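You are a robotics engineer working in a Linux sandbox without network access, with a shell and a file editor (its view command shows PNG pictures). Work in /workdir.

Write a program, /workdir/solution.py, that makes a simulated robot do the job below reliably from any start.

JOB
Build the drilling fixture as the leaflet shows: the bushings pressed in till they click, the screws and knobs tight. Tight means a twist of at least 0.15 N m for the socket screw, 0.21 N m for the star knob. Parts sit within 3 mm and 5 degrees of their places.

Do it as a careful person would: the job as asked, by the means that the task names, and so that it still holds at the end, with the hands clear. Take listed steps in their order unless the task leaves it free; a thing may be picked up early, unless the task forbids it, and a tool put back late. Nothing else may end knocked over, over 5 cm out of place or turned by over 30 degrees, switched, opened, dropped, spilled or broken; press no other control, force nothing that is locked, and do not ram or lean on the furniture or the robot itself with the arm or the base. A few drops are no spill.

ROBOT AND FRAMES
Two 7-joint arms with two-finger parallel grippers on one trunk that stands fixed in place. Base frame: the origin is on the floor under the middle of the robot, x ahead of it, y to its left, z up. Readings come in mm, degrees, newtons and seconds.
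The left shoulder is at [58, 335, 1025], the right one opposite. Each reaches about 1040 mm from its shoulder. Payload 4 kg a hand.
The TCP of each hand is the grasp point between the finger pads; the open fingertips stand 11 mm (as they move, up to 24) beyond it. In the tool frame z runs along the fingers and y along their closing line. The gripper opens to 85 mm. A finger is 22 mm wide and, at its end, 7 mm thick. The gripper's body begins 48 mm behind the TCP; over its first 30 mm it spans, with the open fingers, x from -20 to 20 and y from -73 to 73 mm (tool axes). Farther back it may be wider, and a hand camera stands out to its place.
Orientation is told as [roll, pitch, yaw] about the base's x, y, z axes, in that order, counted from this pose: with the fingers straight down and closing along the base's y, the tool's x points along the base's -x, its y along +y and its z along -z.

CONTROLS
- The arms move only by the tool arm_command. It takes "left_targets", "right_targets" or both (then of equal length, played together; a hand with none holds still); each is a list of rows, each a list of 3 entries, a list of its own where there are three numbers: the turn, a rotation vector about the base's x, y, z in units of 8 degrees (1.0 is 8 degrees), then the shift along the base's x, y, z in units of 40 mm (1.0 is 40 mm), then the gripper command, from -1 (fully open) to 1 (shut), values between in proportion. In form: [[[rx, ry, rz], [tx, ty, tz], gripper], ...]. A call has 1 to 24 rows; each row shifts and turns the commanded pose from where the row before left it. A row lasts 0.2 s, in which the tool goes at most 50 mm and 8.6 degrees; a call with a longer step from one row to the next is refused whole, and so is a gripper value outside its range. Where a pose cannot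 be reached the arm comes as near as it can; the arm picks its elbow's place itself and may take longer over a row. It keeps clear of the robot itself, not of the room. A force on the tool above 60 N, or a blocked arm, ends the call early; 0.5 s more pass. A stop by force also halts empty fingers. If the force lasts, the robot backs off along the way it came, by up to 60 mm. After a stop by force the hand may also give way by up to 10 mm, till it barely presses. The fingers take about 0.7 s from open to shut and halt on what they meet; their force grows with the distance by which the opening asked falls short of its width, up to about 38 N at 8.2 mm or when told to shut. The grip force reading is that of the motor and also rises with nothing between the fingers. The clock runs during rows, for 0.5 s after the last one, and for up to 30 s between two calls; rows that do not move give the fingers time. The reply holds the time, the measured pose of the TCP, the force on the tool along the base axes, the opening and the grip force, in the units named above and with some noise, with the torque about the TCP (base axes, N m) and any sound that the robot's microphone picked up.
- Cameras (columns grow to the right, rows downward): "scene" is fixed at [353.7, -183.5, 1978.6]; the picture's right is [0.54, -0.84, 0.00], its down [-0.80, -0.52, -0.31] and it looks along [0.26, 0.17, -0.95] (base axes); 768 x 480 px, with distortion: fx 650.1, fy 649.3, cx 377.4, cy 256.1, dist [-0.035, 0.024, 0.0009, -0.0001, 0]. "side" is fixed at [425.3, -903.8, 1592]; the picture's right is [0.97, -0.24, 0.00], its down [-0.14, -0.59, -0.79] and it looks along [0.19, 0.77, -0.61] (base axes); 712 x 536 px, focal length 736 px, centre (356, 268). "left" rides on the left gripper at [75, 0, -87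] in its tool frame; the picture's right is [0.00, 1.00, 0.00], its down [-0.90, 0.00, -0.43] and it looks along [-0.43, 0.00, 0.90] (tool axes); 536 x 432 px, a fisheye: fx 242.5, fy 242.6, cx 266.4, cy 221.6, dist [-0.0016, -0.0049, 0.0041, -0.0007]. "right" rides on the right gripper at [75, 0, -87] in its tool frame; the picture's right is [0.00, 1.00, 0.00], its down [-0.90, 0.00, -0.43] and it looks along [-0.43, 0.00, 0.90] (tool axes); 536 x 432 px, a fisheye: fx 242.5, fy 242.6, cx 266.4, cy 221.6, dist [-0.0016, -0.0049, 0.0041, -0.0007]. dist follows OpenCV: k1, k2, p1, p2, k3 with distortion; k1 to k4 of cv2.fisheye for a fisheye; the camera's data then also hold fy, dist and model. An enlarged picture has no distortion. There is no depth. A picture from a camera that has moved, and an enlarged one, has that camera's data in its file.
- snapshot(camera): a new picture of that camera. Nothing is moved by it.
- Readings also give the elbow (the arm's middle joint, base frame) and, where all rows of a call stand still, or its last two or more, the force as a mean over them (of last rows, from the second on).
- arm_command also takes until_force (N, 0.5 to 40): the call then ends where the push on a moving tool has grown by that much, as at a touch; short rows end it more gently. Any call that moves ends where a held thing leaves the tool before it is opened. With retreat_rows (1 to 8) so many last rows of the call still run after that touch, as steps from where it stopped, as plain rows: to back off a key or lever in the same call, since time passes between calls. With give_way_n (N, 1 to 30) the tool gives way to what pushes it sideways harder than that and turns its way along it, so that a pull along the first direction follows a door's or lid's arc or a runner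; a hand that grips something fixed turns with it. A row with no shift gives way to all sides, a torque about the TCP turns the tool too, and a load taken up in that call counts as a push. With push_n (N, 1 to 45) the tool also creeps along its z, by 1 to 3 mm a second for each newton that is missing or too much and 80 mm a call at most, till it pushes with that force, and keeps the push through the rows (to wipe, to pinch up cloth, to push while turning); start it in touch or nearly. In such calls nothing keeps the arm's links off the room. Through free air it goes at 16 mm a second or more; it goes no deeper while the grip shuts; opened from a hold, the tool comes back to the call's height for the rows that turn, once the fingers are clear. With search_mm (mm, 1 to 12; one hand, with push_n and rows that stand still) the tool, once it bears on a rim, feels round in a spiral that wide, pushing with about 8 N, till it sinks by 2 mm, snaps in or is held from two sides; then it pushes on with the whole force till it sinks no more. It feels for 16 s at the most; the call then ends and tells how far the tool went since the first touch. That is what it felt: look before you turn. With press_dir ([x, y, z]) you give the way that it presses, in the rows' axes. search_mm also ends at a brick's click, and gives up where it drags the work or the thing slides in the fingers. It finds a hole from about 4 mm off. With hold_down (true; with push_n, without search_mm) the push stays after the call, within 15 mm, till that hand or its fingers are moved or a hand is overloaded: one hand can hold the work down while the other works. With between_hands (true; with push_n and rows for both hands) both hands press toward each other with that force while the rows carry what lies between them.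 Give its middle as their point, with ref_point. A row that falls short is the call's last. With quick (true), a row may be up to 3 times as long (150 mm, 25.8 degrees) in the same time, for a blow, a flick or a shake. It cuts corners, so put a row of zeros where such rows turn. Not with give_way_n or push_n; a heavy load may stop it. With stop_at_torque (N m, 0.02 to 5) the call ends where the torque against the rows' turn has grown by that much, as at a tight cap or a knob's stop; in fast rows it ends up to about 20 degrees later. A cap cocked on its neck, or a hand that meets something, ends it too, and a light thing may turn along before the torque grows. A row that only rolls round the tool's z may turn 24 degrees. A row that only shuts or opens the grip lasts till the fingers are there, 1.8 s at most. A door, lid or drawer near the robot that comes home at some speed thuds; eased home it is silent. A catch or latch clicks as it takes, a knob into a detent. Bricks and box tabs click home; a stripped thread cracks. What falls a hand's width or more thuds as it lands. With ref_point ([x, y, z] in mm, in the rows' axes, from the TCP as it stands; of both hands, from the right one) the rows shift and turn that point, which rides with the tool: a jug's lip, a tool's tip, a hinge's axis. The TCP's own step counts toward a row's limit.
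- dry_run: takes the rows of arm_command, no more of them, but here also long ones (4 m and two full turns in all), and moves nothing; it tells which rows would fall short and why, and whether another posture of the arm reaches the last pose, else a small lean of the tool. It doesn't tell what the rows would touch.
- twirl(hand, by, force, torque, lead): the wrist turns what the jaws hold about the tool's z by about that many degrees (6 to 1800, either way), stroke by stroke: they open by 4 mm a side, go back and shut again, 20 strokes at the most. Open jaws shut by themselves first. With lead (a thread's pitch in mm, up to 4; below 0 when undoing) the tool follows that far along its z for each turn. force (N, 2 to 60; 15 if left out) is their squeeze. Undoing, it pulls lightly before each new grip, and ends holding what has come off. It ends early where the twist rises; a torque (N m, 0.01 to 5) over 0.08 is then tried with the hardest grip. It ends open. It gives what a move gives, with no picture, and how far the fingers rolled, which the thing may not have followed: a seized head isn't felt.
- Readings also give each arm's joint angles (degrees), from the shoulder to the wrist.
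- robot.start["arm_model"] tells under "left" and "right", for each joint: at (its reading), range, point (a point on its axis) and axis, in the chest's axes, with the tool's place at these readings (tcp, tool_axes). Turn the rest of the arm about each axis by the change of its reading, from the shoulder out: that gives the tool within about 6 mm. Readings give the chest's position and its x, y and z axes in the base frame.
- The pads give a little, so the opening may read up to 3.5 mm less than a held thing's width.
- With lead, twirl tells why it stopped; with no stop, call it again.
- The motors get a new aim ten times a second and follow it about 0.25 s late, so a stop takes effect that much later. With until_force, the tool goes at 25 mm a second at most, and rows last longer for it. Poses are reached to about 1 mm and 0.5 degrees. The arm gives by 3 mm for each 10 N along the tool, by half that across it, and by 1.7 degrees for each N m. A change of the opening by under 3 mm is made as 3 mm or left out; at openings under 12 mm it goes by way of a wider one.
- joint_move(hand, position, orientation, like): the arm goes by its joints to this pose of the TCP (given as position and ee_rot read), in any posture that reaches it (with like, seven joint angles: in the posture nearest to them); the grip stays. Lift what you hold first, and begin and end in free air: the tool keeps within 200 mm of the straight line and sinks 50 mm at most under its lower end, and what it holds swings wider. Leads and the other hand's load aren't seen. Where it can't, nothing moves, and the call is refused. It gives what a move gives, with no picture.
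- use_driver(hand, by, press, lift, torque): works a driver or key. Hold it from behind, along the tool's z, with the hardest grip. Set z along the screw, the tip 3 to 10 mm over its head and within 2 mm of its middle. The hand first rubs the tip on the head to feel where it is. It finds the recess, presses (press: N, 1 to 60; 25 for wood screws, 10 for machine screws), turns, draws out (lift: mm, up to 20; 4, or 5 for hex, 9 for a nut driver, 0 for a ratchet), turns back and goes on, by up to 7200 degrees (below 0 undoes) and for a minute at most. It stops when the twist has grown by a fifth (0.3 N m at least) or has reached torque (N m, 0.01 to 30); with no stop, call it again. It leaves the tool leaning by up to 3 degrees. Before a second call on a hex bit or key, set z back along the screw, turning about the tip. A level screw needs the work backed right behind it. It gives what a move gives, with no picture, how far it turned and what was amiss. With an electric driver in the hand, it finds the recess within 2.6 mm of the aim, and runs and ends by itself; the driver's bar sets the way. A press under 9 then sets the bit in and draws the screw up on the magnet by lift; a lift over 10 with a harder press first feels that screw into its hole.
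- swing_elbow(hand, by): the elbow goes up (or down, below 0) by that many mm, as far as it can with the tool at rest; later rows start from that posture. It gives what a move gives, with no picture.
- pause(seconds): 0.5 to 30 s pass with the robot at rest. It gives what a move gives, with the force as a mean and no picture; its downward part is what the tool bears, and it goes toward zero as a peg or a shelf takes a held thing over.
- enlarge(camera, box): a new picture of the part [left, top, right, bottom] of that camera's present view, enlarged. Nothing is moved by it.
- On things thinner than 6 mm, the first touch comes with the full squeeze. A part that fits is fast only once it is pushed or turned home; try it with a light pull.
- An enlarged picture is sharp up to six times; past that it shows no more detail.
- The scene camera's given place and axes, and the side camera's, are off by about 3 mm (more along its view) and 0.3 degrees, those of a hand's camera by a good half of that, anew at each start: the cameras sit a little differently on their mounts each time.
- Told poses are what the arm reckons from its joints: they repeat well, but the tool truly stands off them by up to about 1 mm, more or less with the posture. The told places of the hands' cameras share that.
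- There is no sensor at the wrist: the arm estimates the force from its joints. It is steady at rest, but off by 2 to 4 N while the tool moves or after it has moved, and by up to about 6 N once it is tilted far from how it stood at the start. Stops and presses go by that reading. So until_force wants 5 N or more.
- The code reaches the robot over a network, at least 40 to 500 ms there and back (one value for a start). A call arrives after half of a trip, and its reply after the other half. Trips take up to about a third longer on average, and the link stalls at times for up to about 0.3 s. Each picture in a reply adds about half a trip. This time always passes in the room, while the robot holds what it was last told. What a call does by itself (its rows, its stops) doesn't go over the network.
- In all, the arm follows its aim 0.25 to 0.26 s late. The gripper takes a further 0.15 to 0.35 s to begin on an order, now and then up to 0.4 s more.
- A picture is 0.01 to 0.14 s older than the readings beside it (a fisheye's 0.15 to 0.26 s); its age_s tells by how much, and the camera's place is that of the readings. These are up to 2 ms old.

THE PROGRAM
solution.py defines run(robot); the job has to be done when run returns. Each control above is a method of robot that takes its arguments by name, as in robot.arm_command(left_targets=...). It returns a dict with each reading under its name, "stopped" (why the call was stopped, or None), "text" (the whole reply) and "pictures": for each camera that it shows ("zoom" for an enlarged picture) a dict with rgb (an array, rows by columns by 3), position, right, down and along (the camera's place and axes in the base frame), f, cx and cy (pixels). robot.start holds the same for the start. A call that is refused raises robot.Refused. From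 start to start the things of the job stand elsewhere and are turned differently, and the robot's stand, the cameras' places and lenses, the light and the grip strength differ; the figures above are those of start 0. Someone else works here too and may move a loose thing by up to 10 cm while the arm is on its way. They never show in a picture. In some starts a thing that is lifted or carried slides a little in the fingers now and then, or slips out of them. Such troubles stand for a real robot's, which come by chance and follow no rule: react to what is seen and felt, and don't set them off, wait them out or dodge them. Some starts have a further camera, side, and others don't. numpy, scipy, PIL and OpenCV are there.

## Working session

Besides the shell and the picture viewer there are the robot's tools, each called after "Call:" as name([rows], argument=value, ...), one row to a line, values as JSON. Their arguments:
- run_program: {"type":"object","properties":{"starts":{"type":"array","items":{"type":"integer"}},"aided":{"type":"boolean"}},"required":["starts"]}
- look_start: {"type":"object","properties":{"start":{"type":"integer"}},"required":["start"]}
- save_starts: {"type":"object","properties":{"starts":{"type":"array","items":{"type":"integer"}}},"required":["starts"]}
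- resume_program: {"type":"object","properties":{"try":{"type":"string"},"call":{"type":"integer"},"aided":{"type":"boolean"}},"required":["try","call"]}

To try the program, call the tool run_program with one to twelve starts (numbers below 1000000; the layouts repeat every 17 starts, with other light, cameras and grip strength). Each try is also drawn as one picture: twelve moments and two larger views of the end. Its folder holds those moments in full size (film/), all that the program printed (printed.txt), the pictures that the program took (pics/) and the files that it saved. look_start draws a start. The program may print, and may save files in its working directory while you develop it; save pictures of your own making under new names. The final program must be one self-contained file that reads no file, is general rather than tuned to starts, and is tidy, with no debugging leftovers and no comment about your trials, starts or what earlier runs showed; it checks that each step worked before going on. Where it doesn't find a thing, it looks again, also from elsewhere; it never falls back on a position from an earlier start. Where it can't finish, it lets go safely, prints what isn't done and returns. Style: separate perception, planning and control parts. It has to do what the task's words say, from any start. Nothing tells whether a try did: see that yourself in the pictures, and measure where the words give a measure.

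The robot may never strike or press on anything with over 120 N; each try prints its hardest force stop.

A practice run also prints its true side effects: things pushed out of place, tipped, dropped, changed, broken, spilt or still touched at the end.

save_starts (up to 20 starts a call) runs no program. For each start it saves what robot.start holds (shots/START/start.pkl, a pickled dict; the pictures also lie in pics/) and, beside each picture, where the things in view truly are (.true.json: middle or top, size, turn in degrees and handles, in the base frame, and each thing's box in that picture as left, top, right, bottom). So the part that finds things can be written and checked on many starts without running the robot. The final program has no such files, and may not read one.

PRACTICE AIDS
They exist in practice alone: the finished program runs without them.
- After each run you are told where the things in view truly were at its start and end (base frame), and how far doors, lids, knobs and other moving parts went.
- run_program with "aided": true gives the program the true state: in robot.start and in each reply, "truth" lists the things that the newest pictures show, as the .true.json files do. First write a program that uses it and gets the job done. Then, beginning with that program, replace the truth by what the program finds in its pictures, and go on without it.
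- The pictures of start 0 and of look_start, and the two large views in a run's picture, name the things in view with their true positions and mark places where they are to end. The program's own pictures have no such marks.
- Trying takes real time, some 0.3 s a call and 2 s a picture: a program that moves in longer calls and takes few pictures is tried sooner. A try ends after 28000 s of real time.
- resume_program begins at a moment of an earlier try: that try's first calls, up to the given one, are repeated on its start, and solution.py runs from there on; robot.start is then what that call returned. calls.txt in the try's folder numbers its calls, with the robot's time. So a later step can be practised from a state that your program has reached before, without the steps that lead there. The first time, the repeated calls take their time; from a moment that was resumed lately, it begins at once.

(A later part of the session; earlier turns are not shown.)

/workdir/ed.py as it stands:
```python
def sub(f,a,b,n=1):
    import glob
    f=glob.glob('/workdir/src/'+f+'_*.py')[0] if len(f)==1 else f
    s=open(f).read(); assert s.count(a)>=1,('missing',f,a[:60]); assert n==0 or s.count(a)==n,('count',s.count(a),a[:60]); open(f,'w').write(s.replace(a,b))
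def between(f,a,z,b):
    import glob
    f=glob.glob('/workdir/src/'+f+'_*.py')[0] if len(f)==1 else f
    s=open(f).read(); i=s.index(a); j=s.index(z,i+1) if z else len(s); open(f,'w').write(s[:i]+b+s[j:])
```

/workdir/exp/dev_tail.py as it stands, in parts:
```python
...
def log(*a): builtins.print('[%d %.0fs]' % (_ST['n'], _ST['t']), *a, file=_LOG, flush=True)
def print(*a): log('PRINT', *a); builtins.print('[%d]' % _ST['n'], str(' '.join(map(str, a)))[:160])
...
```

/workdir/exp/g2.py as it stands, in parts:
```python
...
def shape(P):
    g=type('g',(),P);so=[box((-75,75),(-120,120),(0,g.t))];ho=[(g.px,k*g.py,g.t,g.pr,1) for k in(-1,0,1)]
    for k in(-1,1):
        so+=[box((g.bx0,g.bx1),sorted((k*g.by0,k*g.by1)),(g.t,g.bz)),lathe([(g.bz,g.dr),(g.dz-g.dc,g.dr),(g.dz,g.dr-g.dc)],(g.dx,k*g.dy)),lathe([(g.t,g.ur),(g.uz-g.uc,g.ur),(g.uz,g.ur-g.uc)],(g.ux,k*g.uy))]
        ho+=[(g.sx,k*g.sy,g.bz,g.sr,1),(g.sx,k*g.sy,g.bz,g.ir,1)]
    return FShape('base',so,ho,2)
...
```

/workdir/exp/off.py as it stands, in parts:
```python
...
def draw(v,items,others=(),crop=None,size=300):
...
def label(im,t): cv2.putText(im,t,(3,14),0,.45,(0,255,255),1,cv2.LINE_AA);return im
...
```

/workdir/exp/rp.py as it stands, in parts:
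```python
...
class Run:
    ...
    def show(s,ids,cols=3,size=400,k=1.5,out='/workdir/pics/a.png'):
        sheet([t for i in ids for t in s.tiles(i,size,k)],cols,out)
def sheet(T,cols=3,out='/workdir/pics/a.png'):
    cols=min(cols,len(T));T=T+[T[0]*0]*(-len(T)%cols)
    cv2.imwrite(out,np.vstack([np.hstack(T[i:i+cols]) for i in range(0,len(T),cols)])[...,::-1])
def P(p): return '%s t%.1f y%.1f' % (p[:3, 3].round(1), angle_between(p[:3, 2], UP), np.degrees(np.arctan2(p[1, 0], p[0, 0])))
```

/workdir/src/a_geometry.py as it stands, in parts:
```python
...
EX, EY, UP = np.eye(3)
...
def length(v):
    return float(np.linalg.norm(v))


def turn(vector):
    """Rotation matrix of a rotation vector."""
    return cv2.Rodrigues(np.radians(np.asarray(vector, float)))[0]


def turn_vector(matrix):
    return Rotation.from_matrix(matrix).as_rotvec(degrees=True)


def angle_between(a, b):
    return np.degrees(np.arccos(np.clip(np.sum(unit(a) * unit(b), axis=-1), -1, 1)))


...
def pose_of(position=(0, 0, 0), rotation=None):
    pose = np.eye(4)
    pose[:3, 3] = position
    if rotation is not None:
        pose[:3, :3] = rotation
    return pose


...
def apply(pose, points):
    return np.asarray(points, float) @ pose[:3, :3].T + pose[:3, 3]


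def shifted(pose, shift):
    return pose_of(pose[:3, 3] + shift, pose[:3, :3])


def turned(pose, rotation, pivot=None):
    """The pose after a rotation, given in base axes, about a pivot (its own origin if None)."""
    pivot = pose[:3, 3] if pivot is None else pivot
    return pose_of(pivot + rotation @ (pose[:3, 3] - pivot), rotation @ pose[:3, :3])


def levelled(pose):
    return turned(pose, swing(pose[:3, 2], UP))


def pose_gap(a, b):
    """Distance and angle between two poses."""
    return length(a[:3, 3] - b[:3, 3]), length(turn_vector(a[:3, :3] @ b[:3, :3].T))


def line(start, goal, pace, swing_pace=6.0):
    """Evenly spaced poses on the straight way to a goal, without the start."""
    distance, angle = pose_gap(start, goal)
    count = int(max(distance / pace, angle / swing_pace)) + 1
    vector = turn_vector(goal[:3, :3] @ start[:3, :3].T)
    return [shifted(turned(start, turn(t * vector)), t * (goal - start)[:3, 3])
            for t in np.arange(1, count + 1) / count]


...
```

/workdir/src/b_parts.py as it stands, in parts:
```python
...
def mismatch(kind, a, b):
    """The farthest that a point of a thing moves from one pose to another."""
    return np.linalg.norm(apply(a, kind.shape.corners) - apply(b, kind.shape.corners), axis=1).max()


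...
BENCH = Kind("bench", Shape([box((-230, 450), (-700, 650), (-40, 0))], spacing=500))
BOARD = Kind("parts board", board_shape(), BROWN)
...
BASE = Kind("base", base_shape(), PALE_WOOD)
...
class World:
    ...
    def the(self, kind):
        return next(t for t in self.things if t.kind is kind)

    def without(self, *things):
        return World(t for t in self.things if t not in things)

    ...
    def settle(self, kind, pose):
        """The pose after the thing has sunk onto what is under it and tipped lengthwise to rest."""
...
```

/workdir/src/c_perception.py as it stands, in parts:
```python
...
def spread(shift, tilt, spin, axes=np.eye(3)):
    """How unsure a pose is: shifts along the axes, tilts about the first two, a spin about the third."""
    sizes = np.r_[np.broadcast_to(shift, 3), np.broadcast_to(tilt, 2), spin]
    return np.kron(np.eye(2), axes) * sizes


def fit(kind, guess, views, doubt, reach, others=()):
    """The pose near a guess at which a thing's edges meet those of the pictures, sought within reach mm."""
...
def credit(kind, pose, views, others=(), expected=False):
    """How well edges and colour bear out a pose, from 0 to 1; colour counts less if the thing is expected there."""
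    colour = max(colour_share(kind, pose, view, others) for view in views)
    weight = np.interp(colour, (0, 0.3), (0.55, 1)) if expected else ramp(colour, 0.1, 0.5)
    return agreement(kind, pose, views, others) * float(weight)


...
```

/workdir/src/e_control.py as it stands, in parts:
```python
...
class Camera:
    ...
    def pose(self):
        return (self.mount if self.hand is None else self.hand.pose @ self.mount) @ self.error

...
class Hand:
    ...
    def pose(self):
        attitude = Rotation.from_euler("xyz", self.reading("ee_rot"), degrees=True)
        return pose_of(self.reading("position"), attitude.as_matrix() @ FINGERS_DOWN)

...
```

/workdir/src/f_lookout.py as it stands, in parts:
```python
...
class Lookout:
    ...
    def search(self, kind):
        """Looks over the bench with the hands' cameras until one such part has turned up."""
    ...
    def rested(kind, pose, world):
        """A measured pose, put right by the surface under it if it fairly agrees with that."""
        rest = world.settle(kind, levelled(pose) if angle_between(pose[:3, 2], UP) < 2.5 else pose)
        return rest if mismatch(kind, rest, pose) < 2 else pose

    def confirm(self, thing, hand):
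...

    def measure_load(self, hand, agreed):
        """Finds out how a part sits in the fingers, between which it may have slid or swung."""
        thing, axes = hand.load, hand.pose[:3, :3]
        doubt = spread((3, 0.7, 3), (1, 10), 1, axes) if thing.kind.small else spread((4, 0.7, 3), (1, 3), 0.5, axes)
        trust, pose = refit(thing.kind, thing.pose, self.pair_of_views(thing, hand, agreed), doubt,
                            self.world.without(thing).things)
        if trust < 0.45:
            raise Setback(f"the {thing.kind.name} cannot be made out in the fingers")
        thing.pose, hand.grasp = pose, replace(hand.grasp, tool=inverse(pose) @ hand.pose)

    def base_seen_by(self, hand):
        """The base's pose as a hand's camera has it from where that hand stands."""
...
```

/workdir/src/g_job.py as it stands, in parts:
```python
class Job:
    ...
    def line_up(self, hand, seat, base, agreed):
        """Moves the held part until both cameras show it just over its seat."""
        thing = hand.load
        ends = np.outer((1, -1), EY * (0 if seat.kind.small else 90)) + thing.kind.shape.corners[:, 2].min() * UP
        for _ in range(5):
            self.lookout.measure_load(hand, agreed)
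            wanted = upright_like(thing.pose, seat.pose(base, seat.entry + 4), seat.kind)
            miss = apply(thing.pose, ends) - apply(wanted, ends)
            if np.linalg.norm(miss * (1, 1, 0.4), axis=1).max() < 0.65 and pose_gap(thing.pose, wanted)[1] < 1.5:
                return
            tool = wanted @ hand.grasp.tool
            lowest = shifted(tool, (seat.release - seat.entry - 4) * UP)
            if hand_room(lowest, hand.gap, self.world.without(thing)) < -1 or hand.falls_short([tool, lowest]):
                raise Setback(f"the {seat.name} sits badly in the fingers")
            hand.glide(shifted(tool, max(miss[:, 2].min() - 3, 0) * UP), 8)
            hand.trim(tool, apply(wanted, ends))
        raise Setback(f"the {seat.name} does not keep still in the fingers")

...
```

View /workdir/pics/a.png

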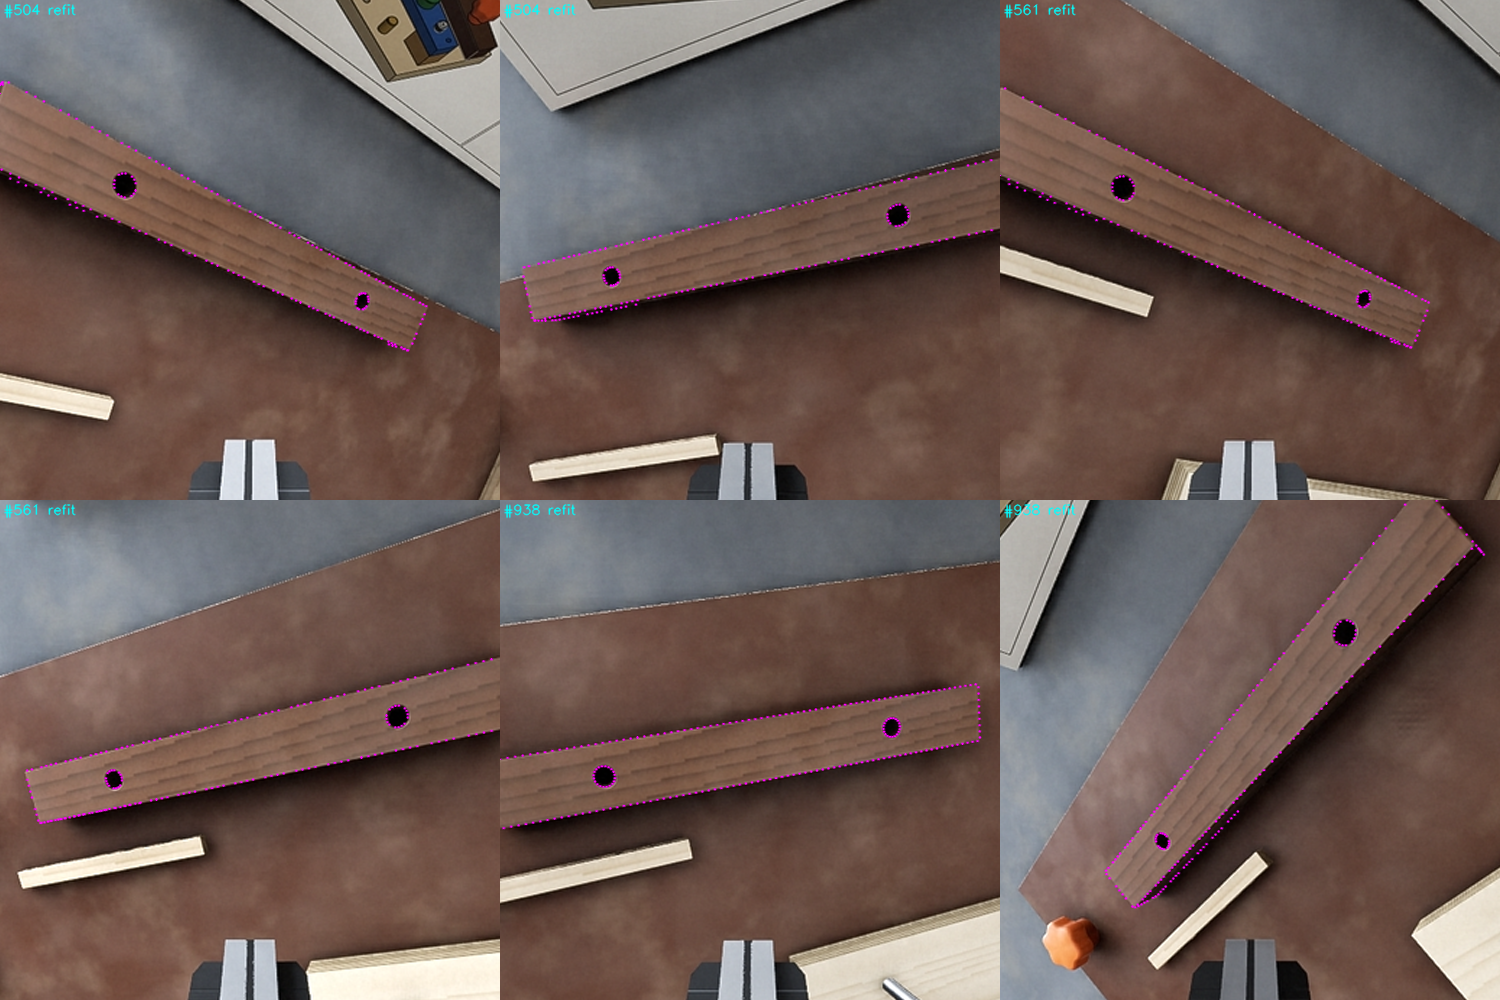

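```bash
cd /workdir; W=170 ./L 016_start24 955 1300 | grep -E "plan_transfer|PRINT|refit fence|>> (push|lay_down|insert|fetch|slide)"
```

```text
[955] >> slide_base
[955] >> push fence
[955] PRINT Setback: the fence cannot be pushed along.
[955] PRINT Giving up: the fence cannot be pushed along.
[960] >> slide_base
[960] >> fetch fence
[960] #846 plan_transfer NONE
[969] #868 refit fence 0.97 [814.6 172.3 747.5] t1.5 y-1.0 d[ 0.07 -0.01 -0.01] a0.4
[969] #869 plan_transfer NONE
[969] >> push fence
[969] PRINT Setback: the fence cannot be pushed along.
[979] >> slide_base
[979] >> fetch fence
[979] #881 plan_transfer NONE
[988] #903 refit fence 0.97 [814.5 172.6 747.3] t0.6 y-0.9 d[-0.05 0. 0. ] a0.3
[988] #904 plan_transfer NONE
[988] >> push fence
[988] PRINT Setback: the fence cannot be pushed along.
[998] >> slide_base
[998] >> fetch fence
[998] #916 plan_transfer NONE
[1007] #938 refit fence 0.97 [814.4 172.8 748.1] t0.4 y-1.0 d[-0.05 0. 0.04] a0.2
[1007] #939 plan_transfer fence left c4.7 fit=0 exact=0 w31.9/38.4 pick [807.8 172.9 780.2] t162.0 y-91.0 put [673.1 351.2 782.2] t162.0 y-60.0
[1016] >> lay_down left
[1030] >> slide_base
[1054] >> slide_base
[1060] PRINT Not done: fence, left knob, right knob, stop pin.
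[1060] PRINT real 2944 cpu 313 sim 1980 MB 431
```

```bash
cd /workdir; for s in 17 19 20 22 24 28; do echo == $s; grep PRINT runs/016_start$s/log.txt | cut -c1-130 | uniq -f2 | head -24; done; cat exp/mock.py
```

```text
== 17
[286 461s] PRINT Setback: the left screw does not keep still in the fingers.
[528 1014s] PRINT The left screw bears 0.26 N m.
[582 1290s] PRINT The right screw bears 0.19 N m.
[1052 2075s] PRINT The left knob bears 0.44 N m.
[1138 2170s] PRINT Setback: the right knob does not keep still in the fingers.
[1240 2506s] PRINT The right knob bears 0.45 N m.
[1340 2637s] PRINT The drilling fixture is built.
[1340 2637s] PRINT real 3431 cpu 172 sim 2637 MB 427
== 19
[360 810s] PRINT The left screw bears 0.23 N m.
[408 1073s] PRINT The right screw bears 0.22 N m.
[800 1821s] PRINT The left knob bears 0.60 N m.
[909 2162s] PRINT The right knob bears 0.41 N m.
[1040 2344s] PRINT The drilling fixture is built.
[1040 2344s] PRINT real 3133 cpu 138 sim 2344 MB 404
== 20
[484 1057s] PRINT The left screw bears 0.24 N m.
[539 1400s] PRINT The right screw bears 0.24 N m.
[931 2198s] PRINT The left knob bears 0.24 N m.
[1027 2535s] PRINT The right knob bears 0.63 N m.
[1123 2686s] PRINT The drilling fixture is built.
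[1123 2686s] PRINT real 3409 cpu 184 sim 2686 MB 422
== 22
[196 313s] PRINT Setback: the socket screw cannot be pushed along.
[412 690s] PRINT Setback: the right screw is not in its seat.
[573 951s] PRINT Setback: no socket screw is to be seen.
[607 1007s] PRINT Setback: the socket screw is not where it was seen.
[769 1268s] PRINT Setback: no socket screw is to be seen.
[820 1337s] PRINT Setback: the socket screw is not where it was seen.
[983 1606s] PRINT Setback: no socket screw is to be seen.
[1143 1871s] PRINT Giving up: no socket screw is to be seen.
[1148 1878s] PRINT Not done: left screw, right screw, red bushing, yellow bushing, green bushing, fence, left knob, right knob, st
[1148 1878s] PRINT real 2126 cpu 377 sim 1878 MB 430
== 24
[435 888s] PRINT The left screw bears 0.18 N m.
[501 1198s] PRINT The right screw bears 0.23 N m.
[770 1523s] PRINT Setback: the fingers cannot get at the fence.
[810 1590s] PRINT Setback: the fence cannot be pushed along.
[955 1816s] PRINT Giving up: the fence cannot be pushed along.
[969 1836s] PRINT Setback: the fence cannot be pushed along.
[1060 1980s] PRINT Not done: fence, left knob, right knob, stop pin.
[1060 1980s] PRINT real 2944 cpu 313 sim 1980 MB 431
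== 28
[152 305s] PRINT Setback: the fingers cannot get at the bridge.
[526 1031s] PRINT The left screw bears 0.24 N m.
[571 1290s] PRINT The right screw bears 0.23 N m.
[1006 2039s] PRINT The left knob bears 0.46 N m.
[1106 2365s] PRINT The right knob bears 0.52 N m.
[1204 2494s] PRINT The drilling fixture is built.
[1204 2494s] PRINT real 3330 cpu 198 sim 2494 MB 435
"""Whole job with ideal perception and kinematics only: python3 exp/mock.py [layouts]"""
exec(open('/workdir/exp/rp.py').read())
for f in sorted(glob.glob('/workdir/src/[e-g]_*.py')): exec(compile(open(f).read(),f,'exec'))
import builtins,traceback
def worlds():
    if os.path.exists('/workdir/exp/worlds.pkl'): return pickle.load(open('/workdir/exp/worlds.pkl','rb'))
    PO=pickle.load(open('/workdir/exp/poses.pkl','rb'));W={}
    for st in PO:
        w=setup(st)[3]
        for n,p in PO[st]: w.add(TN[n],p)
        W[st]=w
    for st,d in((2,'011_start2'),(4,'015_start4'),(9,'010_start9'),(11,'011_start11')):
        R=Run(d);W[st]=R[[r[0] for r in R.rec].index('plan_transfer')][1][2]
    W={s:[(t.kind.name,t.pose) for t in w.things] for s,w in W.items()};pickle.dump(W,open('/workdir/exp/worlds.pkl','wb'));return W
WS=worlds()
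class Bot:
    class Refused(Exception): pass
    def __init__(s): s.start=pickle.load(open('/workdir/shots/0/start.pkl','rb'));s.r=dict(s.start);s.width=0;s.rows=0
    def set(s,h,p):
        s.r=dict(s.r);s.r[h.name+'_position']=p[:3,3];s.r[h.name+'_ee_rot']=Rotation.from_matrix(p[:3,:3]@R0).as_euler('xyz',degrees=True)
        s.r[h.name+'_elbow']=h.arm.elbow(p,.6);s.r[h.name+'_joint angles']=h.arm.joints(p);return s.r
    def arm_command(s,**a):
        h=s.job.rig.hands['right_targets' in a];p=h.pose
        for r,t,g in a[h.name+'_targets']:
            assert length(r)*8<8.6 and length(t)*40<50;p=shifted(turned(p,turn(np.array(r)*8)),np.array(t)*40);s.rows+=1
        s.set(h,p);s.r[h.name+'_finger_gap']=(1-g)*42.5 if g<1 else s.width if h.gap>s.width else h.gap;return s.r
    def dry_run(s,**a): return {}
    def joint_move(s,**a): print('MEND');return s.r
def one(st,seed=0):
    out=[];globals()['print']=lambda *a:out.append(' '.join(map(str,a)))
    b=Bot();j=b.job=Job(b);w=j.world;L=j.lookout
    for n,p in WS[st]: w.add(KINDS[n],p.copy())
    rng=np.random.default_rng(seed)
    for t in [t for t in w.things if t.kind in PARTS] if seed else ():
        for _ in range(20):
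            p=turned(shifted(t.pose,np.r_[rng.uniform(-70,70,2),0]),turn(rng.uniform(-30,30)*UP));o=w.without(t)
            if t.kind in(RED,YELLOW,GREEN,PIN):
                if rng.random()<.6: break
                p=pose_of(p[:3,3],turn(rng.uniform(0,360)*UP)@turn(rng.choice(t.kind.tilts[1:])*EX))
            p=o.settle(t.kind,p)
            if room(apply(p,t.kind.shape.points)+3*UP,o)>1 and apply(p,t.kind.shape.points)[:,2].min()<751 and abs(p[2,2]-t.pose[2,2])<(2 if t.kind.small else .01): t.pose=p;break
    L.get_bearings=L.review=L.review_base=L.clear_view;L.measure=L.views_around;L.confirm=lambda *a:np.eye(4);L.measure_load=lambda *a:None
    L.base_seen_by=lambda h:j.base;L.pair_of_views=lambda *a:[];Camera.look=lambda s,*a:type('V',(),dict(eye=s.pose[:3,3]))
    L.seated=lambda seat,t,v,base:inverse(seat.pose(base))@t.pose
    def srch(k): raise Setback('lost '+k.name)
    L.search=srch
    def fasten(seat):
        b.width=0;j.hover_over(seat,20);t=j.parts[seat];t.pose=pose_of(seat.pose(j.base)[:3,3],t.pose[:3,:3]);j.finished.add(seat);return True
    j.tighten=j.press=fasten;n=[0]
    def pt(*a):
        t=time.time();tr=PT(*a);n[0]+=1
        if tr.arm: b.width=tr.grasp.width
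        if n[0]%2==0 and (tr.cost>2 or not tr.fitting): print('  ',a[0].kind.name,a[0].middle.round(),'NONE' if not tr.arm else '%s c%.1f l%.0f/%.0f w%.0f %s %.0fs'%(tr.arm.name[0]+('' if tr.grasp.exact else ' ROUGH%.1f'%tr.grasp.cost),tr.cost,angle_between(tr.pick[:3,2],-UP),angle_between(tr.put[:3,2],-UP),tr.grasp.width,'fit' if tr.fitting else (tr.put@inverse(tr.grasp.tool))[:3,3].round(),time.time()-t))
        return tr
    cache={}
    def PT(*a):
        if n[0]%2==0: cache[0]=PT0(*a)
        return cache[0]
    def ps(*a): b.width=32;return PS0(*a)
    def pp(*a): b.width=0;r=PP0(*a);print('   push',a[0].kind.name,a[1].round(),r is not None);return r
    globals().update(plan_transfer=pt,plan_slide=ps,plan_push=pp);t0=time.time()
    try: j.build()
    except Setback as e: print('GIVEUP',e)
    except Exception: print(traceback.format_exc()[-900:])
    j.finish()
    return f'== {st}/{seed} rows {b.rows} {time.time()-t0:.0f}s\n'+'\n'.join(o for o in out if 'is built' not in o and (not seed or not o.startswith('   ') or 'NONE' in o or 'push' in o))
PT0,PS0,PP0=plan_transfer,plan_slide,plan_push
def job(a): return one(*map(int,a.split('/')))
if __name__=='__main__':
    from multiprocessing import Pool
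    with Pool(2) as Q:
        for o in Q.imap(job,sys.argv[1:] or [str(s) for s in sorted(WS)]): builtins.print(o.strip(),flush=True)
```

```bash
cd /workdir; W=190 ./L 016_start22 150 200 | grep -vE "fit (red|green|yellow|star|stop|fence)|credit" | head -60
```

```text
[153] >> measure_load left
[156] #165 refit bridge 0.90 [704.5 -49.8 802.6] t0.2 y0.0 d[-0.02 0.26 0.03] a0.2
[163] >> measure_load left
[166] #166 refit bridge 0.88 [704.2 -50.4 802.6] t0.1 y0.0 d[0.02 0.04 0.28] a0.3
[172] >> seated bridge bridge
[172] #167 refit bridge 0.92 [704.2 -50.7 790. ] t0.5 y0.1 d[-0.11 -0.28 -0.42] a0.4
[172] SEATED bridge [-0.1 -0.3 -0.4] t0.4 y0.1
[172] STATE
[172] >> mount left screw
[172] >> review
[179] #170 refit base 0.89 [724.9 -50.3 749.8] t0.0 y0.0 d[ 0.05 -0.15 0. ] a0.0
[187] #185 fit socket screw [ 536.7 -157.4 747.2] t84.9 y-175.1 d[-0.01 0. 0. ] a0.2
[188] #187 fit socket screw [ 626.3 -323.2 756.4] t83.4 y61.0 d[ 0.01 -0.08 0. ] a0.6
[188] >> fetch socket screw
[188] #189 plan_transfer socket screw right c2.0 fit=0 exact=0 w34.3/39.3 pick [ 529.9 -165.9 764.6] t180.0 y-0.0 put [582. -44.4 775.6] t179.5 y-4.9
[188] >> measure socket screw right
[196] #192 find socket screw [0.82 0.44 0.43] [ 537.5 -157.4 747.3] t85.2 y-173.5
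[196] #193 fit socket screw [ 536.8 -157.5 746.5] t81.6 y-175.6 d[ 0.09 -0.03 -1.17] a4.1
[196] #194 fit socket screw [ 536.7 -157.5 746.6] t81.3 y-173.7 d[-0.96 -0.09 -1.3 ] a9.1
[196] #195 fit socket screw [ 541.1 -154.2 748.7] t173.7 y2.8 d[ 0.63 0.32 -0.16] a6.1
[196] #199 refit socket screw 0.85 [ 536.7 -157.5 746.6] t81.1 y-174.8 d[-0.06 -0. 0. ] a5.3
[196] #200 fit parts board [715.2 -50. 749.8] t0.0 y-0.0 d[ 0.69 -0. 0. ] a0.0
[196] #201 plan_transfer NONE
[196] >> push socket screw
[196] PRINT Setback: the socket screw cannot be pushed along.
[196] >> let_go
[200] #203 refit base 0.88 [724.9 -50.3 749.8] t0.0 y0.0 d[ 0.05 -0.15 0. ] a0.0
[200] STATE
[200] >> mount left screw
[200] >> review
```

```bash
cd /workdir; export OMP_NUM_THREADS=1; cat > /tmp/q2.py <<'E'
exec(open('/workdir/exp/rp.py').read())
R=Run('016_start22')
for i in (189,201):
    name,a,r=R[i]
    t=a[0];w=a[2]
    me=min(w.things,key=lambda o:length(o.middle-t.middle)+100*(o.kind is not t.kind))
    o=w.without(me)
    rest=o.settle(t.kind,t.pose)
    print(P(t.pose),P(rest),mismatch(t.kind,rest,t.pose),apply(t.pose,t.kind.shape.points)[:,2].min(),o.the(BENCH).pose[2,3],o.the(BOARD).pose[:3,3],apply(t.pose,t.kind.shape.points)[:,0].max())
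R.show([199],cols=2,size=500,k=2.5)
E
python3 /tmp/q2.py; W=190 ./L 016_start22 340 415 a | grep -vE "fit (red|green|yellow|star|stop|fence)|credit" | tail -42
```

```text
[ 536.7 -157.4  747.1] t85.0 y-175.1 [ 536.7 -157.4  747.3] t84.5 y-175.1 0.18876113422170068 740.7003957594846 740.8163855816567 [714.46 -50.   749.82] 543.1342911495842
[ 536.7 -157.5  746.6] t81.1 y-174.8 [ 536.7 -157.5  747.3] t84.1 y-174.9 2.0539734764858446 738.8659385808917 740.8163855816567 [715.16 -50.   749.82] 543.169649624969
[366] . arm_c l 7 uf8 [590.0, 65.9, 791.7] [0.0, -42.1, -89.2] F [2.2, -0.7, -0.1] g 22.0 q [ -21 67 -51 88 7 33 -100] 
[367] . arm_c l 1 [589.4, 66.7, 790.5] [0.4, -41.7, -89.5] F [2.0, -0.7, 0.1] g 22.0 q [ -21 67 -51 88 7 32 -100] 
[368] . arm_c l 1 [590.2, 66.1, 790.6] [-0.5, -41.8, -88.9] F [2.6, -0.5, 0.1] g 22.0 q [ -20 67 -51 87 7 33 -100] 
[369] . arm_c l 1 [589.2, 66.7, 790.8] [0.0, -42.1, -89.2] F [2.4, -0.6, 0.1] g 22.0 q [ -21 67 -51 88 7 33 -100] 
[370] . arm_c l 1 [590.0, 65.9, 791.3] [0.4, -41.7, -89.5] F [1.9, -0.2, -0.3] g 22.0 q [ -21 67 -51 88 7 32 -100] 
[371] . arm_c l 1 [589.3, 66.5, 790.5] [0.0, -42.1, -89.2] F [2.4, -0.3, -0.3] g 22.0 q [ -21 67 -51 88 7 32 -100] 
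[372] . arm_c l 7 uf8 [589.4, 66.5, 776.8] [-0.6, -41.8, -88.4] F [3.3, 0.1, 0.0] g 22.0 q [ -20 68 -50 88 7 32 -100] 
[373] . arm_c l 1 [589.3, 66.5, 776.8] [-0.6, -41.8, -88.4] F [3.2, 0.1, 0.0] g 12.7 q [ -20 68 -50 88 7 32 -100] 
[374] . arm_c l 8 [588.9, 66.4, 822.3] [-0.6, -41.8, -88.4] F [3.9, -0.3, -2.5] g 12.7 q [ -21 63 -51 88 4 35 -101] 
[374] >> insert left right screw
[376] . arm_c l 23 [699.4, -111.3, 863.2] [-0.2, 39.9, 104.8] F [2.5, -0.9, -2.1] g 12.7 q [ 0 79 -78 57 58 49 26] 
[378] . arm_c r 22 [637.9, -263.2, 846.1] [-35.2, 20.6, 169.5] F [-0.7, 0.4, 0.0] g 21.6 q [-31 47 -31 101 -38 23 42] 
[380] #356 fit base [723.8 -50.4 750.4] t0.1 y-0.0 d[-1.04 -0.22 0.57] a0.1
[381] #357 fit base [725.1 -50.5 749.2] t0.0 y0.0 d[ 0.24 -0.39 -0.57] a0.0
[381] >> measure_load left
[383] #358 refit socket screw 0.89 [ 703.4 -129. 847.6] t2.3 y104.5 d[-0.9 1.26 0.62] a2.3
[385] . arm_c l 1 [699.5, -111.4, 859.7] [-1.2, 42.1, 104.1] F [2.5, -2.2, -1.1] g 12.7 q [ -2 79 -78 60 59 46 26] 
[386] . arm_c l 2 [699.9, -111.4, 849.3] [-1.2, 42.1, 104.2] F [2.1, -1.7, 0.4] g 12.7 q [ -2 80 -78 60 59 45 26] 
[387] . arm_c l 1 [699.8, -111.5, 849.2] [-1.2, 42.1, 104.2] F [2.1, -1.7, 0.4] g 12.7 q [ -2 80 -78 60 59 45 26] 
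[387] >> measure_load left
[390] #359 refit socket screw 0.84 [ 704.3 -130.3 834.1] t0.5 y104.7 d[ 0.41 -0.15 0.05] a0.5
[391] . arm_c l 12 uf11 [699.4, -112.2, 831.3] [-1.2, 42.1, 104.2] F [2.5, -0.9, 0.4] g 12.7 q [ -2 81 -77 61 59 43 26] 
[392] . arm_c l 1 [699.4, -112.2, 831.2] [-1.2, 42.1, 104.2] F [2.5, -1.0, -0.2] g 21.6 q [ -2 81 -77 61 59 43 26] 
[393] . arm_c l 7 [700.0, -111.7, 860.8] [-1.2, 42.1, 104.2] F [3.7, -1.7, -2.1] g 21.6 q [ -1 79 -77 60 58 45 26] 
[396] >> seated right screw socket screw
[396] #360 refit socket screw 0.34 [ 703.9 -130.2 805.4] t0.4 y97.1 d[ 0.1 0.1 -7.02] a7.5
[396] SEATED right screw None
[396] >> inspect right screw socket screw
[398] . arm_c l 24 [439.8, 375.2, 1009.8] [12.8, 3.7, -178.8] F [0.3, -1.7, -1.6] g 21.6 q [-70 37 -86 100 27 71 -21] 
[399] . arm_c l 11 [320.9, 599.9, 1079.2] [0.2, -0.2, -133.8] F [1.2, -1.6, -0.7] g 21.6 q [-99 26 -80 89 26 87 -28] 
[401] . arm_c r 22 [320.0, -600.0, 1079.4] [-0.4, 0.1, 134.3] F [1.7, -1.9, 0.5] g 21.6 q [-42 9 6 91 -1 80 2] 
[403] #363 refit base 0.89 [724.9 -50.3 749.8] t0.0 y0.0 d[ 0.05 -0.14 0. ] a0.0
[405] . arm_c r 24 [682.5, -227.3, 874.6] [-2.5, 3.0, -165.1] F [0.7, 0.1, -0.5] g 21.6 q [ 2 51 -14 60 9 67 1] 
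[409] . arm_c r 5 [639.1, -130.8, 885.3] [15.1, 14.0, -158.0] F [1.2, -0.9, -1.0] g 21.6 q [ 25 41 -3 81 25 48 -22] 
[412] #366 fit base [725.4 -50.6 749.5] t0.1 y0.0 d[ 0.57 -0.46 -0.36] a0.1
[412] >> seated right screw socket screw
[412] #367 refit socket screw 0.32 [ 705.6 -130.4 808.5] t0.7 y116.0 d[ 0.03 0.1 -3.92] a11.4
[412] SEATED right screw None
[412] PRINT Setback: the right screw is not in its seat.
[412] >> let_go
[414] . arm_c r 24 [332.3, -581.1, 1073.5] [0.0, 0.4, 137.0] F [1.1, -0.6, -0.1] g 21.6 q [-29 8 17 93 -2 79 3] 
[415] . arm_c r 1 [320.4, -600.3, 1078.7] [0.0, -0.2, 133.8] F [1.2, -0.3, -0.3] g 21.6 q [-31 9 18 91 -3 81 3] 
```

View /workdir/pics/a.png

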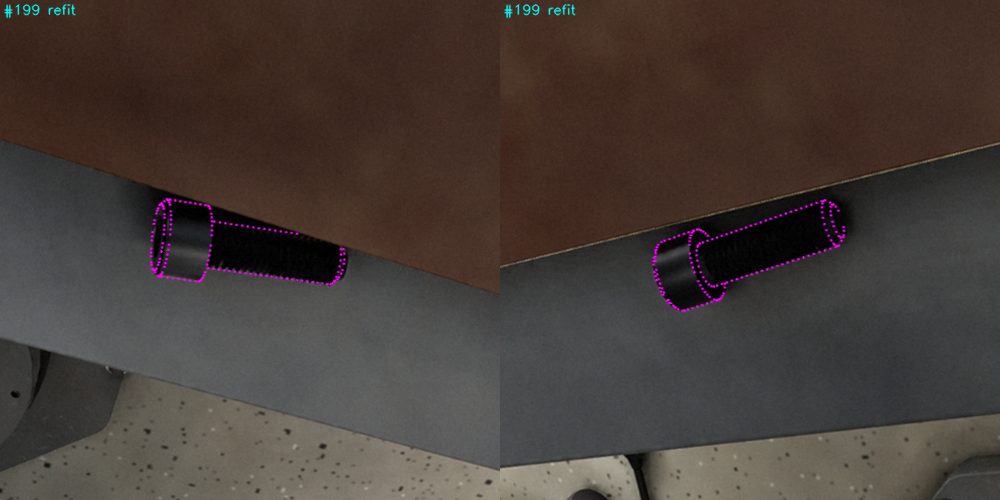

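```bash
cd /workdir; W=150 ./L 016_start17 225 290 | grep -E "refit (socket|star)|fit base|PRINT"; W=150 ./L 016_start17 1080 1140 | grep -E "refit (socket|star)|fit base|PRINT"; for s in 19 20 28; do echo $s; grep -A1 measure_load runs/016_start$s/log.txt | grep refit | awk '{print $5,$6,$(NF-1)}' | tr '\n' ';' | sed 's/bushing//g;s/socket//g;s/star//g' | cut -c1-900; echo; done
```

```text
[239] #242 fit base [725.1 -50.5 749.5] t0.0 y-0.1 d[ 0.1 -0.47 -0.38] a0.1
[240] #243 fit base [725. -49.4 750.1] t0.1 y-0.0 d[0.03 0.66 0.22] a0.1
[242] #244 refit socket screw 0.83 [706. 29. 847.9] t3.0 y105.4 d[ 0.66 -0.32 0.33] a3.2
[249] #245 refit socket screw 0.87 [705.5 29.8 832.6] t2.5 y105.5 d[-0.2 0.72 -0.29] a2.2
[262] #246 refit socket screw 0.82 [705.3 28.8 833.3] t3.7 y107.1 d[ 0.32 -0.97 0.38] a3.8
[276] #247 refit socket screw 0.90 [705.5 30.6 832.6] t1.0 y107.0 d[-0.4 0.65 -0.29] a1.3
[284] #248 refit socket screw 0.87 [705.7 29.6 833. ] t2.2 y107.1 d[ 0.17 0.32 -0.02] a1.8
[286] PRINT Setback: the left screw does not keep still in the fingers.
[1091] #646 fit base [623.8 -49. 750.2] t0.0 y-1.0 d[0.59 0.09 0.2 ] a0.2
[1092] #647 fit base [623.5 -48.4 749. ] t0.2 y-1.0 d[ 0.22 0.68 -1.04] a0.3
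[1094] #648 refit star knob 0.81 [ 672.4 -119.7 824.5] t2.4 y104.0 d[ 0.9 0.05 -0.13] a1.7
[1104] #649 refit star knob 0.73 [ 672.8 -119.4 810.6] t1.9 y104.0 d[ 0.16 -0.18 -0.26] a2.3
[1112] #650 refit star knob 0.75 [ 673.3 -119.7 810.4] t2.5 y103.7 d[0.43 0.02 0.26] a2.4
[1125] #651 refit star knob 0.78 [ 671.9 -119.7 810.3] t0.5 y104.1 d[-0.92 0.2 -0.38] a0.9
[1135] #652 refit star knob 0.77 [ 672.8 -120.5 810.3] t0.5 y104.5 d[-0.16 -0.62 -0.1 ] a0.4
[1138] PRINT Setback: the right knob does not keep still in the fingers.
19
bridge 0.93 a1.0;bridge 0.92 a0.2; screw a1.9; screw a0.2; screw a1.4; screw a0.7;red  a0.3;red  a0.6;red  a0.1;yellow  a1.1;yellow  a0.7;green  a0.8;green  a1.0;fence 0.87 a0.2;fence 0.84 a0.2; knob a0.1; knob a0.2; knob a1.8; knob a2.1; knob a2.3;stop pin a0.3;stop pin a0.3;stop pin a0.4;stop pin a0.1;

20
bridge 0.86 a0.2;bridge 0.87 a0.1;bridge 0.87 a0.1;bridge 0.86 a0.1; screw a0.8; screw a0.3; screw a3.8; screw a2.2; screw a0.8; screw a0.2;red  a1.2;red  a2.3;yellow  a1.1;yellow  a0.1;green  a2.6;green  a0.3;green  a3.0;fence 0.75 a0.3;fence 0.77 a0.2; knob a2.6; knob a0.4; knob a1.4; knob a1.8; knob a0.4;stop pin a3.1;stop pin a0.5;

28
bridge 0.91 a0.0;bridge 0.91 a0.1;bridge 0.90 a0.2;bridge 0.91 a0.1;bridge 0.91 a0.0;bridge 0.92 a0.1;bridge 0.92 a0.0;bridge 0.91 a0.2;bridge 0.91 a0.0; screw a2.7; screw a0.1; screw a2.3; screw a0.6;red  a0.8;red  a1.3;red  a0.2;yellow  a0.6;yellow  a0.7;green  a1.3;green  a0.4;fence 0.84 a3.6;fence 0.82 a0.1;fence 0.81 a0.0;fence 0.82 a0.3; knob a2.7; knob a0.6; knob a1.4; knob a1.2; knob a0.3;stop pin a2.4;stop pin a0.8;
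```

```bash
cd /workdir; export OMP_NUM_THREADS=1; cp -r src /tmp/src_016; cat > /tmp/e1.py <<'E'
from ed import *
sub('a','''def line(start, goal, pace, swing_pace=6.0):
    """Evenly spaced poses on the straight way to a goal, without the start."""
    distance, angle = pose_gap(start, goal)
    count = int(max(distance / pace, angle / swing_pace)) + 1
    vector = turn_vector(goal[:3, :3] @ start[:3, :3].T)
    return [shifted(turned(start, turn(t * vector)), t * (goal - start)[:3, 3])
            for t in np.arange(1, count + 1) / count]
''','''def blend(start, goal, share):
    """The pose that lies a share of the way from one pose to another."""
    vector = turn_vector(goal[:3, :3] @ start[:3, :3].T)
    return shifted(turned(start, turn(share * vector)), share * (goal - start)[:3, 3])


def line(start, goal, pace, swing_pace=6.0):
    """Evenly spaced poses on the straight way to a goal, without the start."""
    distance, angle = pose_gap(start, goal)
    count = int(max(distance / pace, angle / swing_pace)) + 1
    return [blend(start, goal, share) for share in np.arange(1, count + 1) / count]
''')
sub('f','''        """A measured pose, put right by the surface under it if it fairly agrees with that."""
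        rest = world.settle(kind, levelled(pose) if angle_between(pose[:3, 2], UP) < 2.5 else pose)
        return rest if mismatch(kind, rest, pose) < 2 else pose
''','''        """A measured pose, put right by the surface under it if it fairly agrees with that or is sunk into it."""
        rest = world.settle(kind, levelled(pose) if angle_between(pose[:3, 2], UP) < 3.5 else pose)
        sunk = apply(pose, kind.shape.corners)[:, 2].min() < apply(rest, kind.shape.corners)[:, 2].min()
        return rest if mismatch(kind, rest, pose) < (4.5 if sunk else 2) else pose
''')
sub('f','''    def measure_load(self, hand, agreed):
        """Finds out how a part sits in the fingers, between which it may have slid or swung."""''','''    def measure_load(self, hand, agreed, weight):
        """Finds out how a part sits in the fingers; unless it has plainly slid, the new look has so much weight."""''')
sub('f','''cannot be made out in the fingers")
''','''cannot be made out in the fingers")
        if mismatch(thing.kind, pose, thing.pose) < 2:
            pose = blend(thing.pose, pose, weight)
''')
sub('g','''        for _ in range(5):
            self.lookout.measure_load(hand, agreed)''','''        for weight in (1, 0.7, 0.5, 0.4, 0.3, 0.2, 0.2):
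            self.lookout.measure_load(hand, agreed, weight)''')
E
PYTHONPATH=. python3 /tmp/e1.py
cat > /tmp/q3.py <<'E'
exec(open('/workdir/exp/rp.py').read())
import re
T=[]
for d in ['016_start%d'%s for s in (22,17,19,20,24,28)]:
    R=Run(d);L=open(R.d+'/log.txt').read().split('\n')
    ids=[int(re.search(r'#(\d+)',L[k+1])[1]) for k,l in enumerate(L) if '>> seated' in l and 'socket screw' in l]
    for i in ids:
        name,(kind,guess,views,doubt,others),r=R[i]
        base=next(o for o in others if o.kind is BASE).pose
        z0=base[2,3]+54
        loose=spread((0.5,0.5,3),3,0)
        c=[]
        for h in (0,6,11):
            g=pose_of((*guess[:2,3],z0+h),guess[:3,:3])
            p=fit(kind,g,views,loose,4,others);c.append((credit(kind,p,views,others,True),p))
        b=max(c,key=lambda e:e[0])
        print(d[-2:],i,len(views),'tight %.2f h%.1f'%(r[0],r[1][2,3]-z0),'| loose',' '.join('%.2f h%.1f d%.1f t%.1f;'%(t,p[2,3]-z0,length((p-guess)[:2,3]),angle_between(p[:3,2],UP)) for t,p in c))
        if r[0]<.7: T+=[label(draw(v,[(kind,b[1])],others,(apply(b[1],kind.shape.middle),kind.shape.radius*1.5),300),f'{d[-2:]}#{i}') for v in views]
sheet(T[:15],5)
E
python3 /tmp/q3.py
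```

```text
22 282 2 tight 0.81 h7.8 | loose 0.35 h1.4 d0.2 t1.6; 0.78 h7.8 d0.1 t2.4; 0.78 h7.8 d0.1 t2.8;
22 360 2 tight 0.34 h1.6 | loose 0.57 h-0.3 d2.1 t7.2; 0.58 h4.9 d2.3 t7.6; 0.87 h11.7 d3.3 t8.7;
22 367 2 tight 0.32 h4.7 | loose 0.61 h-1.0 d1.6 t8.2; 0.59 h4.0 d2.1 t7.9; 0.34 h8.2 d1.1 t4.5;
22 872 1 tight 0.92 h7.4 | loose 0.93 h-0.0 d1.3 t4.7; 0.93 h4.2 d0.5 t3.8; 0.92 h6.8 d0.0 t3.2;
17 296 2 tight 0.81 h7.1 | loose 0.24 h-0.4 d0.1 t0.3; 0.83 h6.9 d0.2 t1.6; 0.82 h6.9 d0.2 t1.5;
17 338 2 tight 0.85 h6.2 | loose 0.53 h0.9 d1.6 t5.8; 0.84 h6.4 d0.3 t1.8; 0.60 h12.3 d1.7 t5.4;
17 375 1 tight 0.86 h6.4 | loose 0.85 h6.8 d0.4 t1.2; 0.85 h6.9 d0.5 t1.2; 0.85 h7.0 d0.5 t1.2;
17 378 1 tight 0.88 h-0.9 | loose 0.88 h-0.1 d0.6 t1.2; 0.88 h-0.0 d0.6 t1.2; 0.18 h10.9 d0.8 t3.5;
17 382 1 tight 0.88 h6.9 | loose 0.88 h7.6 d0.7 t1.4; 0.88 h7.7 d0.7 t1.4; 0.89 h7.8 d0.7 t1.5;
17 385 1 tight 0.90 h0.1 | loose 0.89 h0.6 d0.5 t1.5; 0.89 h0.7 d0.6 t1.5; 0.40 h8.5 d0.5 t1.9;
17 734 1 tight 0.91 h0.2 | loose 0.90 h-0.8 d0.5 t2.9; 0.92 h2.6 d0.8 t2.3; 0.92 h3.9 d1.2 t3.0;
17 735 1 tight 0.89 h-1.7 | loose 0.87 h-1.0 d0.1 t2.8; 0.89 h2.7 d1.1 t4.4; 0.90 h4.2 d1.5 t4.6;
19 200 2 tight 0.85 h7.1 | loose 0.29 h-0.4 d0.2 t0.3; 0.83 h7.0 d0.3 t1.6; 0.82 h7.0 d0.3 t1.6;
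19 242 2 tight 0.91 h6.5 | loose 0.65 h0.7 d0.9 t5.1; 0.91 h6.6 d0.3 t3.8; 0.67 h13.1 d1.3 t5.0;
19 312 1 tight 0.90 h7.4 | loose 0.91 h8.9 d0.8 t2.0; 0.91 h9.0 d0.9 t2.0; 0.91 h9.1 d1.0 t2.0;
19 315 1 tight 0.93 h0.2 | loose 0.93 h1.2 d0.8 t1.4; 0.93 h1.3 d0.8 t1.5; 0.37 h10.9 d0.7 t1.9;
19 318 1 tight 0.89 h7.3 | loose 0.90 h8.3 d0.6 t1.1; 0.92 h9.5 d1.1 t2.7; 0.92 h9.6 d1.1 t2.7;
19 322 1 tight 0.92 h0.3 | loose 0.93 h2.0 d0.9 t2.7; 0.93 h2.2 d1.0 t2.6; 0.46 h9.5 d0.6 t2.0;
19 620 1 tight 0.61 h-1.0 | loose 0.92 h1.4 d1.0 t3.4; 0.92 h3.0 d1.3 t3.9; 0.91 h4.6 d1.7 t4.6;
19 621 1 tight 0.64 h1.1 | loose 0.89 h-1.3 d0.8 t3.7; 0.89 h0.9 d0.7 t3.0; 0.91 h6.2 d1.5 t4.0;
20 264 2 tight 0.83 h7.4 | loose 0.70 h1.0 d1.1 t1.8; 0.86 h7.7 d0.7 t1.2; 0.86 h7.7 d0.7 t1.2;
20 343 2 tight 0.88 h7.1 | loose 0.69 h0.6 d0.8 t2.2; 0.90 h7.2 d0.4 t0.6; 0.90 h7.2 d0.4 t0.6;
20 380 1 tight 0.89 h7.0 | loose 0.90 h7.1 d0.2 t0.8; 0.90 h7.3 d0.2 t0.8; 0.91 h7.4 d0.3 t0.7;
20 383 1 tight 0.93 h-0.4 | loose 0.93 h-0.4 d0.1 t0.6; 0.93 h-0.3 d0.2 t0.5; 0.27 h9.4 d0.5 t3.7;
20 386 1 tight 0.54 h7.0 | loose 0.89 h7.3 d0.7 t1.8; 0.89 h7.4 d0.7 t1.8; 0.89 h7.5 d0.8 t1.8;
20 389 1 tight 0.92 h-1.1 | loose 0.93 h-0.4 d0.7 t1.2; 0.93 h-0.3 d0.7 t1.3; 0.45 h7.9 d0.6 t2.8;
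20 680 1 tight 0.91 h-0.2 | loose 0.90 h-1.4 d0.3 t2.9; 0.90 h0.3 d0.2 t1.9; 0.90 h1.6 d0.6 t1.3;
20 681 1 tight 0.90 h-0.1 | loose 0.90 h-0.9 d0.3 t1.8; 0.90 h0.3 d0.3 t1.2; 0.91 h1.6 d0.7 t0.6;
24 214 2 tight 0.81 h6.1 | loose 0.25 h-1.1 d0.3 t1.0; 0.81 h6.1 d0.1 t0.2; 0.34 h11.6 d0.7 t3.8;
24 291 2 tight 0.79 h6.9 | loose 0.68 h1.2 d0.8 t6.7; 0.91 h7.0 d0.4 t2.6; 0.92 h7.1 d0.4 t3.4;
24 328 1 tight 0.87 h7.0 | loose 0.87 h7.6 d0.4 t1.0; 0.86 h7.7 d0.5 t1.0; 0.86 h7.8 d0.6 t1.0;
24 332 1 tight 0.90 h-0.7 | loose 0.91 h0.3 d0.7 t1.0; 0.91 h0.4 d0.7 t1.0; 0.39 h9.5 d0.5 t0.8;
24 336 1 tight 0.91 h8.0 | loose 0.91 h9.4 d0.8 t2.3; 0.91 h9.5 d0.9 t2.4; 0.91 h9.6 d0.9 t2.4;
24 339 1 tight 0.94 h0.4 | loose 0.94 h1.5 d0.8 t1.0; 0.95 h1.7 d0.8 t0.8; 0.24 h14.2 d0.8 t3.5;
24 966 1 tight 0.89 h0.0 | loose 0.90 h-0.3 d0.1 t3.0; 0.91 h2.4 d0.6 t1.9; 0.92 h4.2 d1.1 t2.4;
24 967 1 tight 0.89 h0.1 | loose 0.92 h-0.8 d0.3 t2.3; 0.92 h0.8 d0.3 t1.7; 0.92 h2.3 d0.7 t1.3;
28 331 2 tight 0.81 h7.3 | loose 0.45 h0.3 d0.4 t0.5; 0.76 h7.5 d0.3 t1.6; 0.76 h7.5 d0.3 t1.6;
28 408 2 tight 0.92 h6.9 | loose 0.69 h0.2 d0.4 t2.6; 0.93 h6.9 d0.1 t1.8; 0.90 h7.2 d0.2 t1.6;
28 445 1 tight 0.91 h7.1 | loose 0.91 h8.4 d0.7 t2.1; 0.90 h8.5 d0.8 t2.1; 0.90 h8.6 d0.9 t2.1;
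28 448 1 tight 0.94 h-0.3 | loose 0.95 h0.9 d0.7 t0.4; 0.95 h1.3 d0.9 t1.4; 0.27 h10.4 d0.2 t2.1;
28 451 1 tight 0.91 h7.1 | loose 0.92 h8.5 d0.8 t2.3; 0.92 h8.6 d0.9 t2.3; 0.92 h8.7 d0.9 t2.3;
28 454 1 tight 0.94 h-0.3 | loose 0.94 h1.2 d1.0 t1.8; 0.93 h1.3 d1.0 t2.0; 0.43 h9.6 d0.6 t2.1;
28 748 1 tight 0.75 h-0.3 | loose 0.91 h-2.2 d0.5 t2.7; 0.91 h-0.6 d0.5 t1.9; 0.20 h12.9 d0.5 t2.5;
28 749 1 tight 0.91 h-2.1 | loose 0.87 h-3.3 d0.4 t3.6; 0.90 h-2.4 d0.3 t3.2; 0.25 h12.1 d1.3 t3.1;
```

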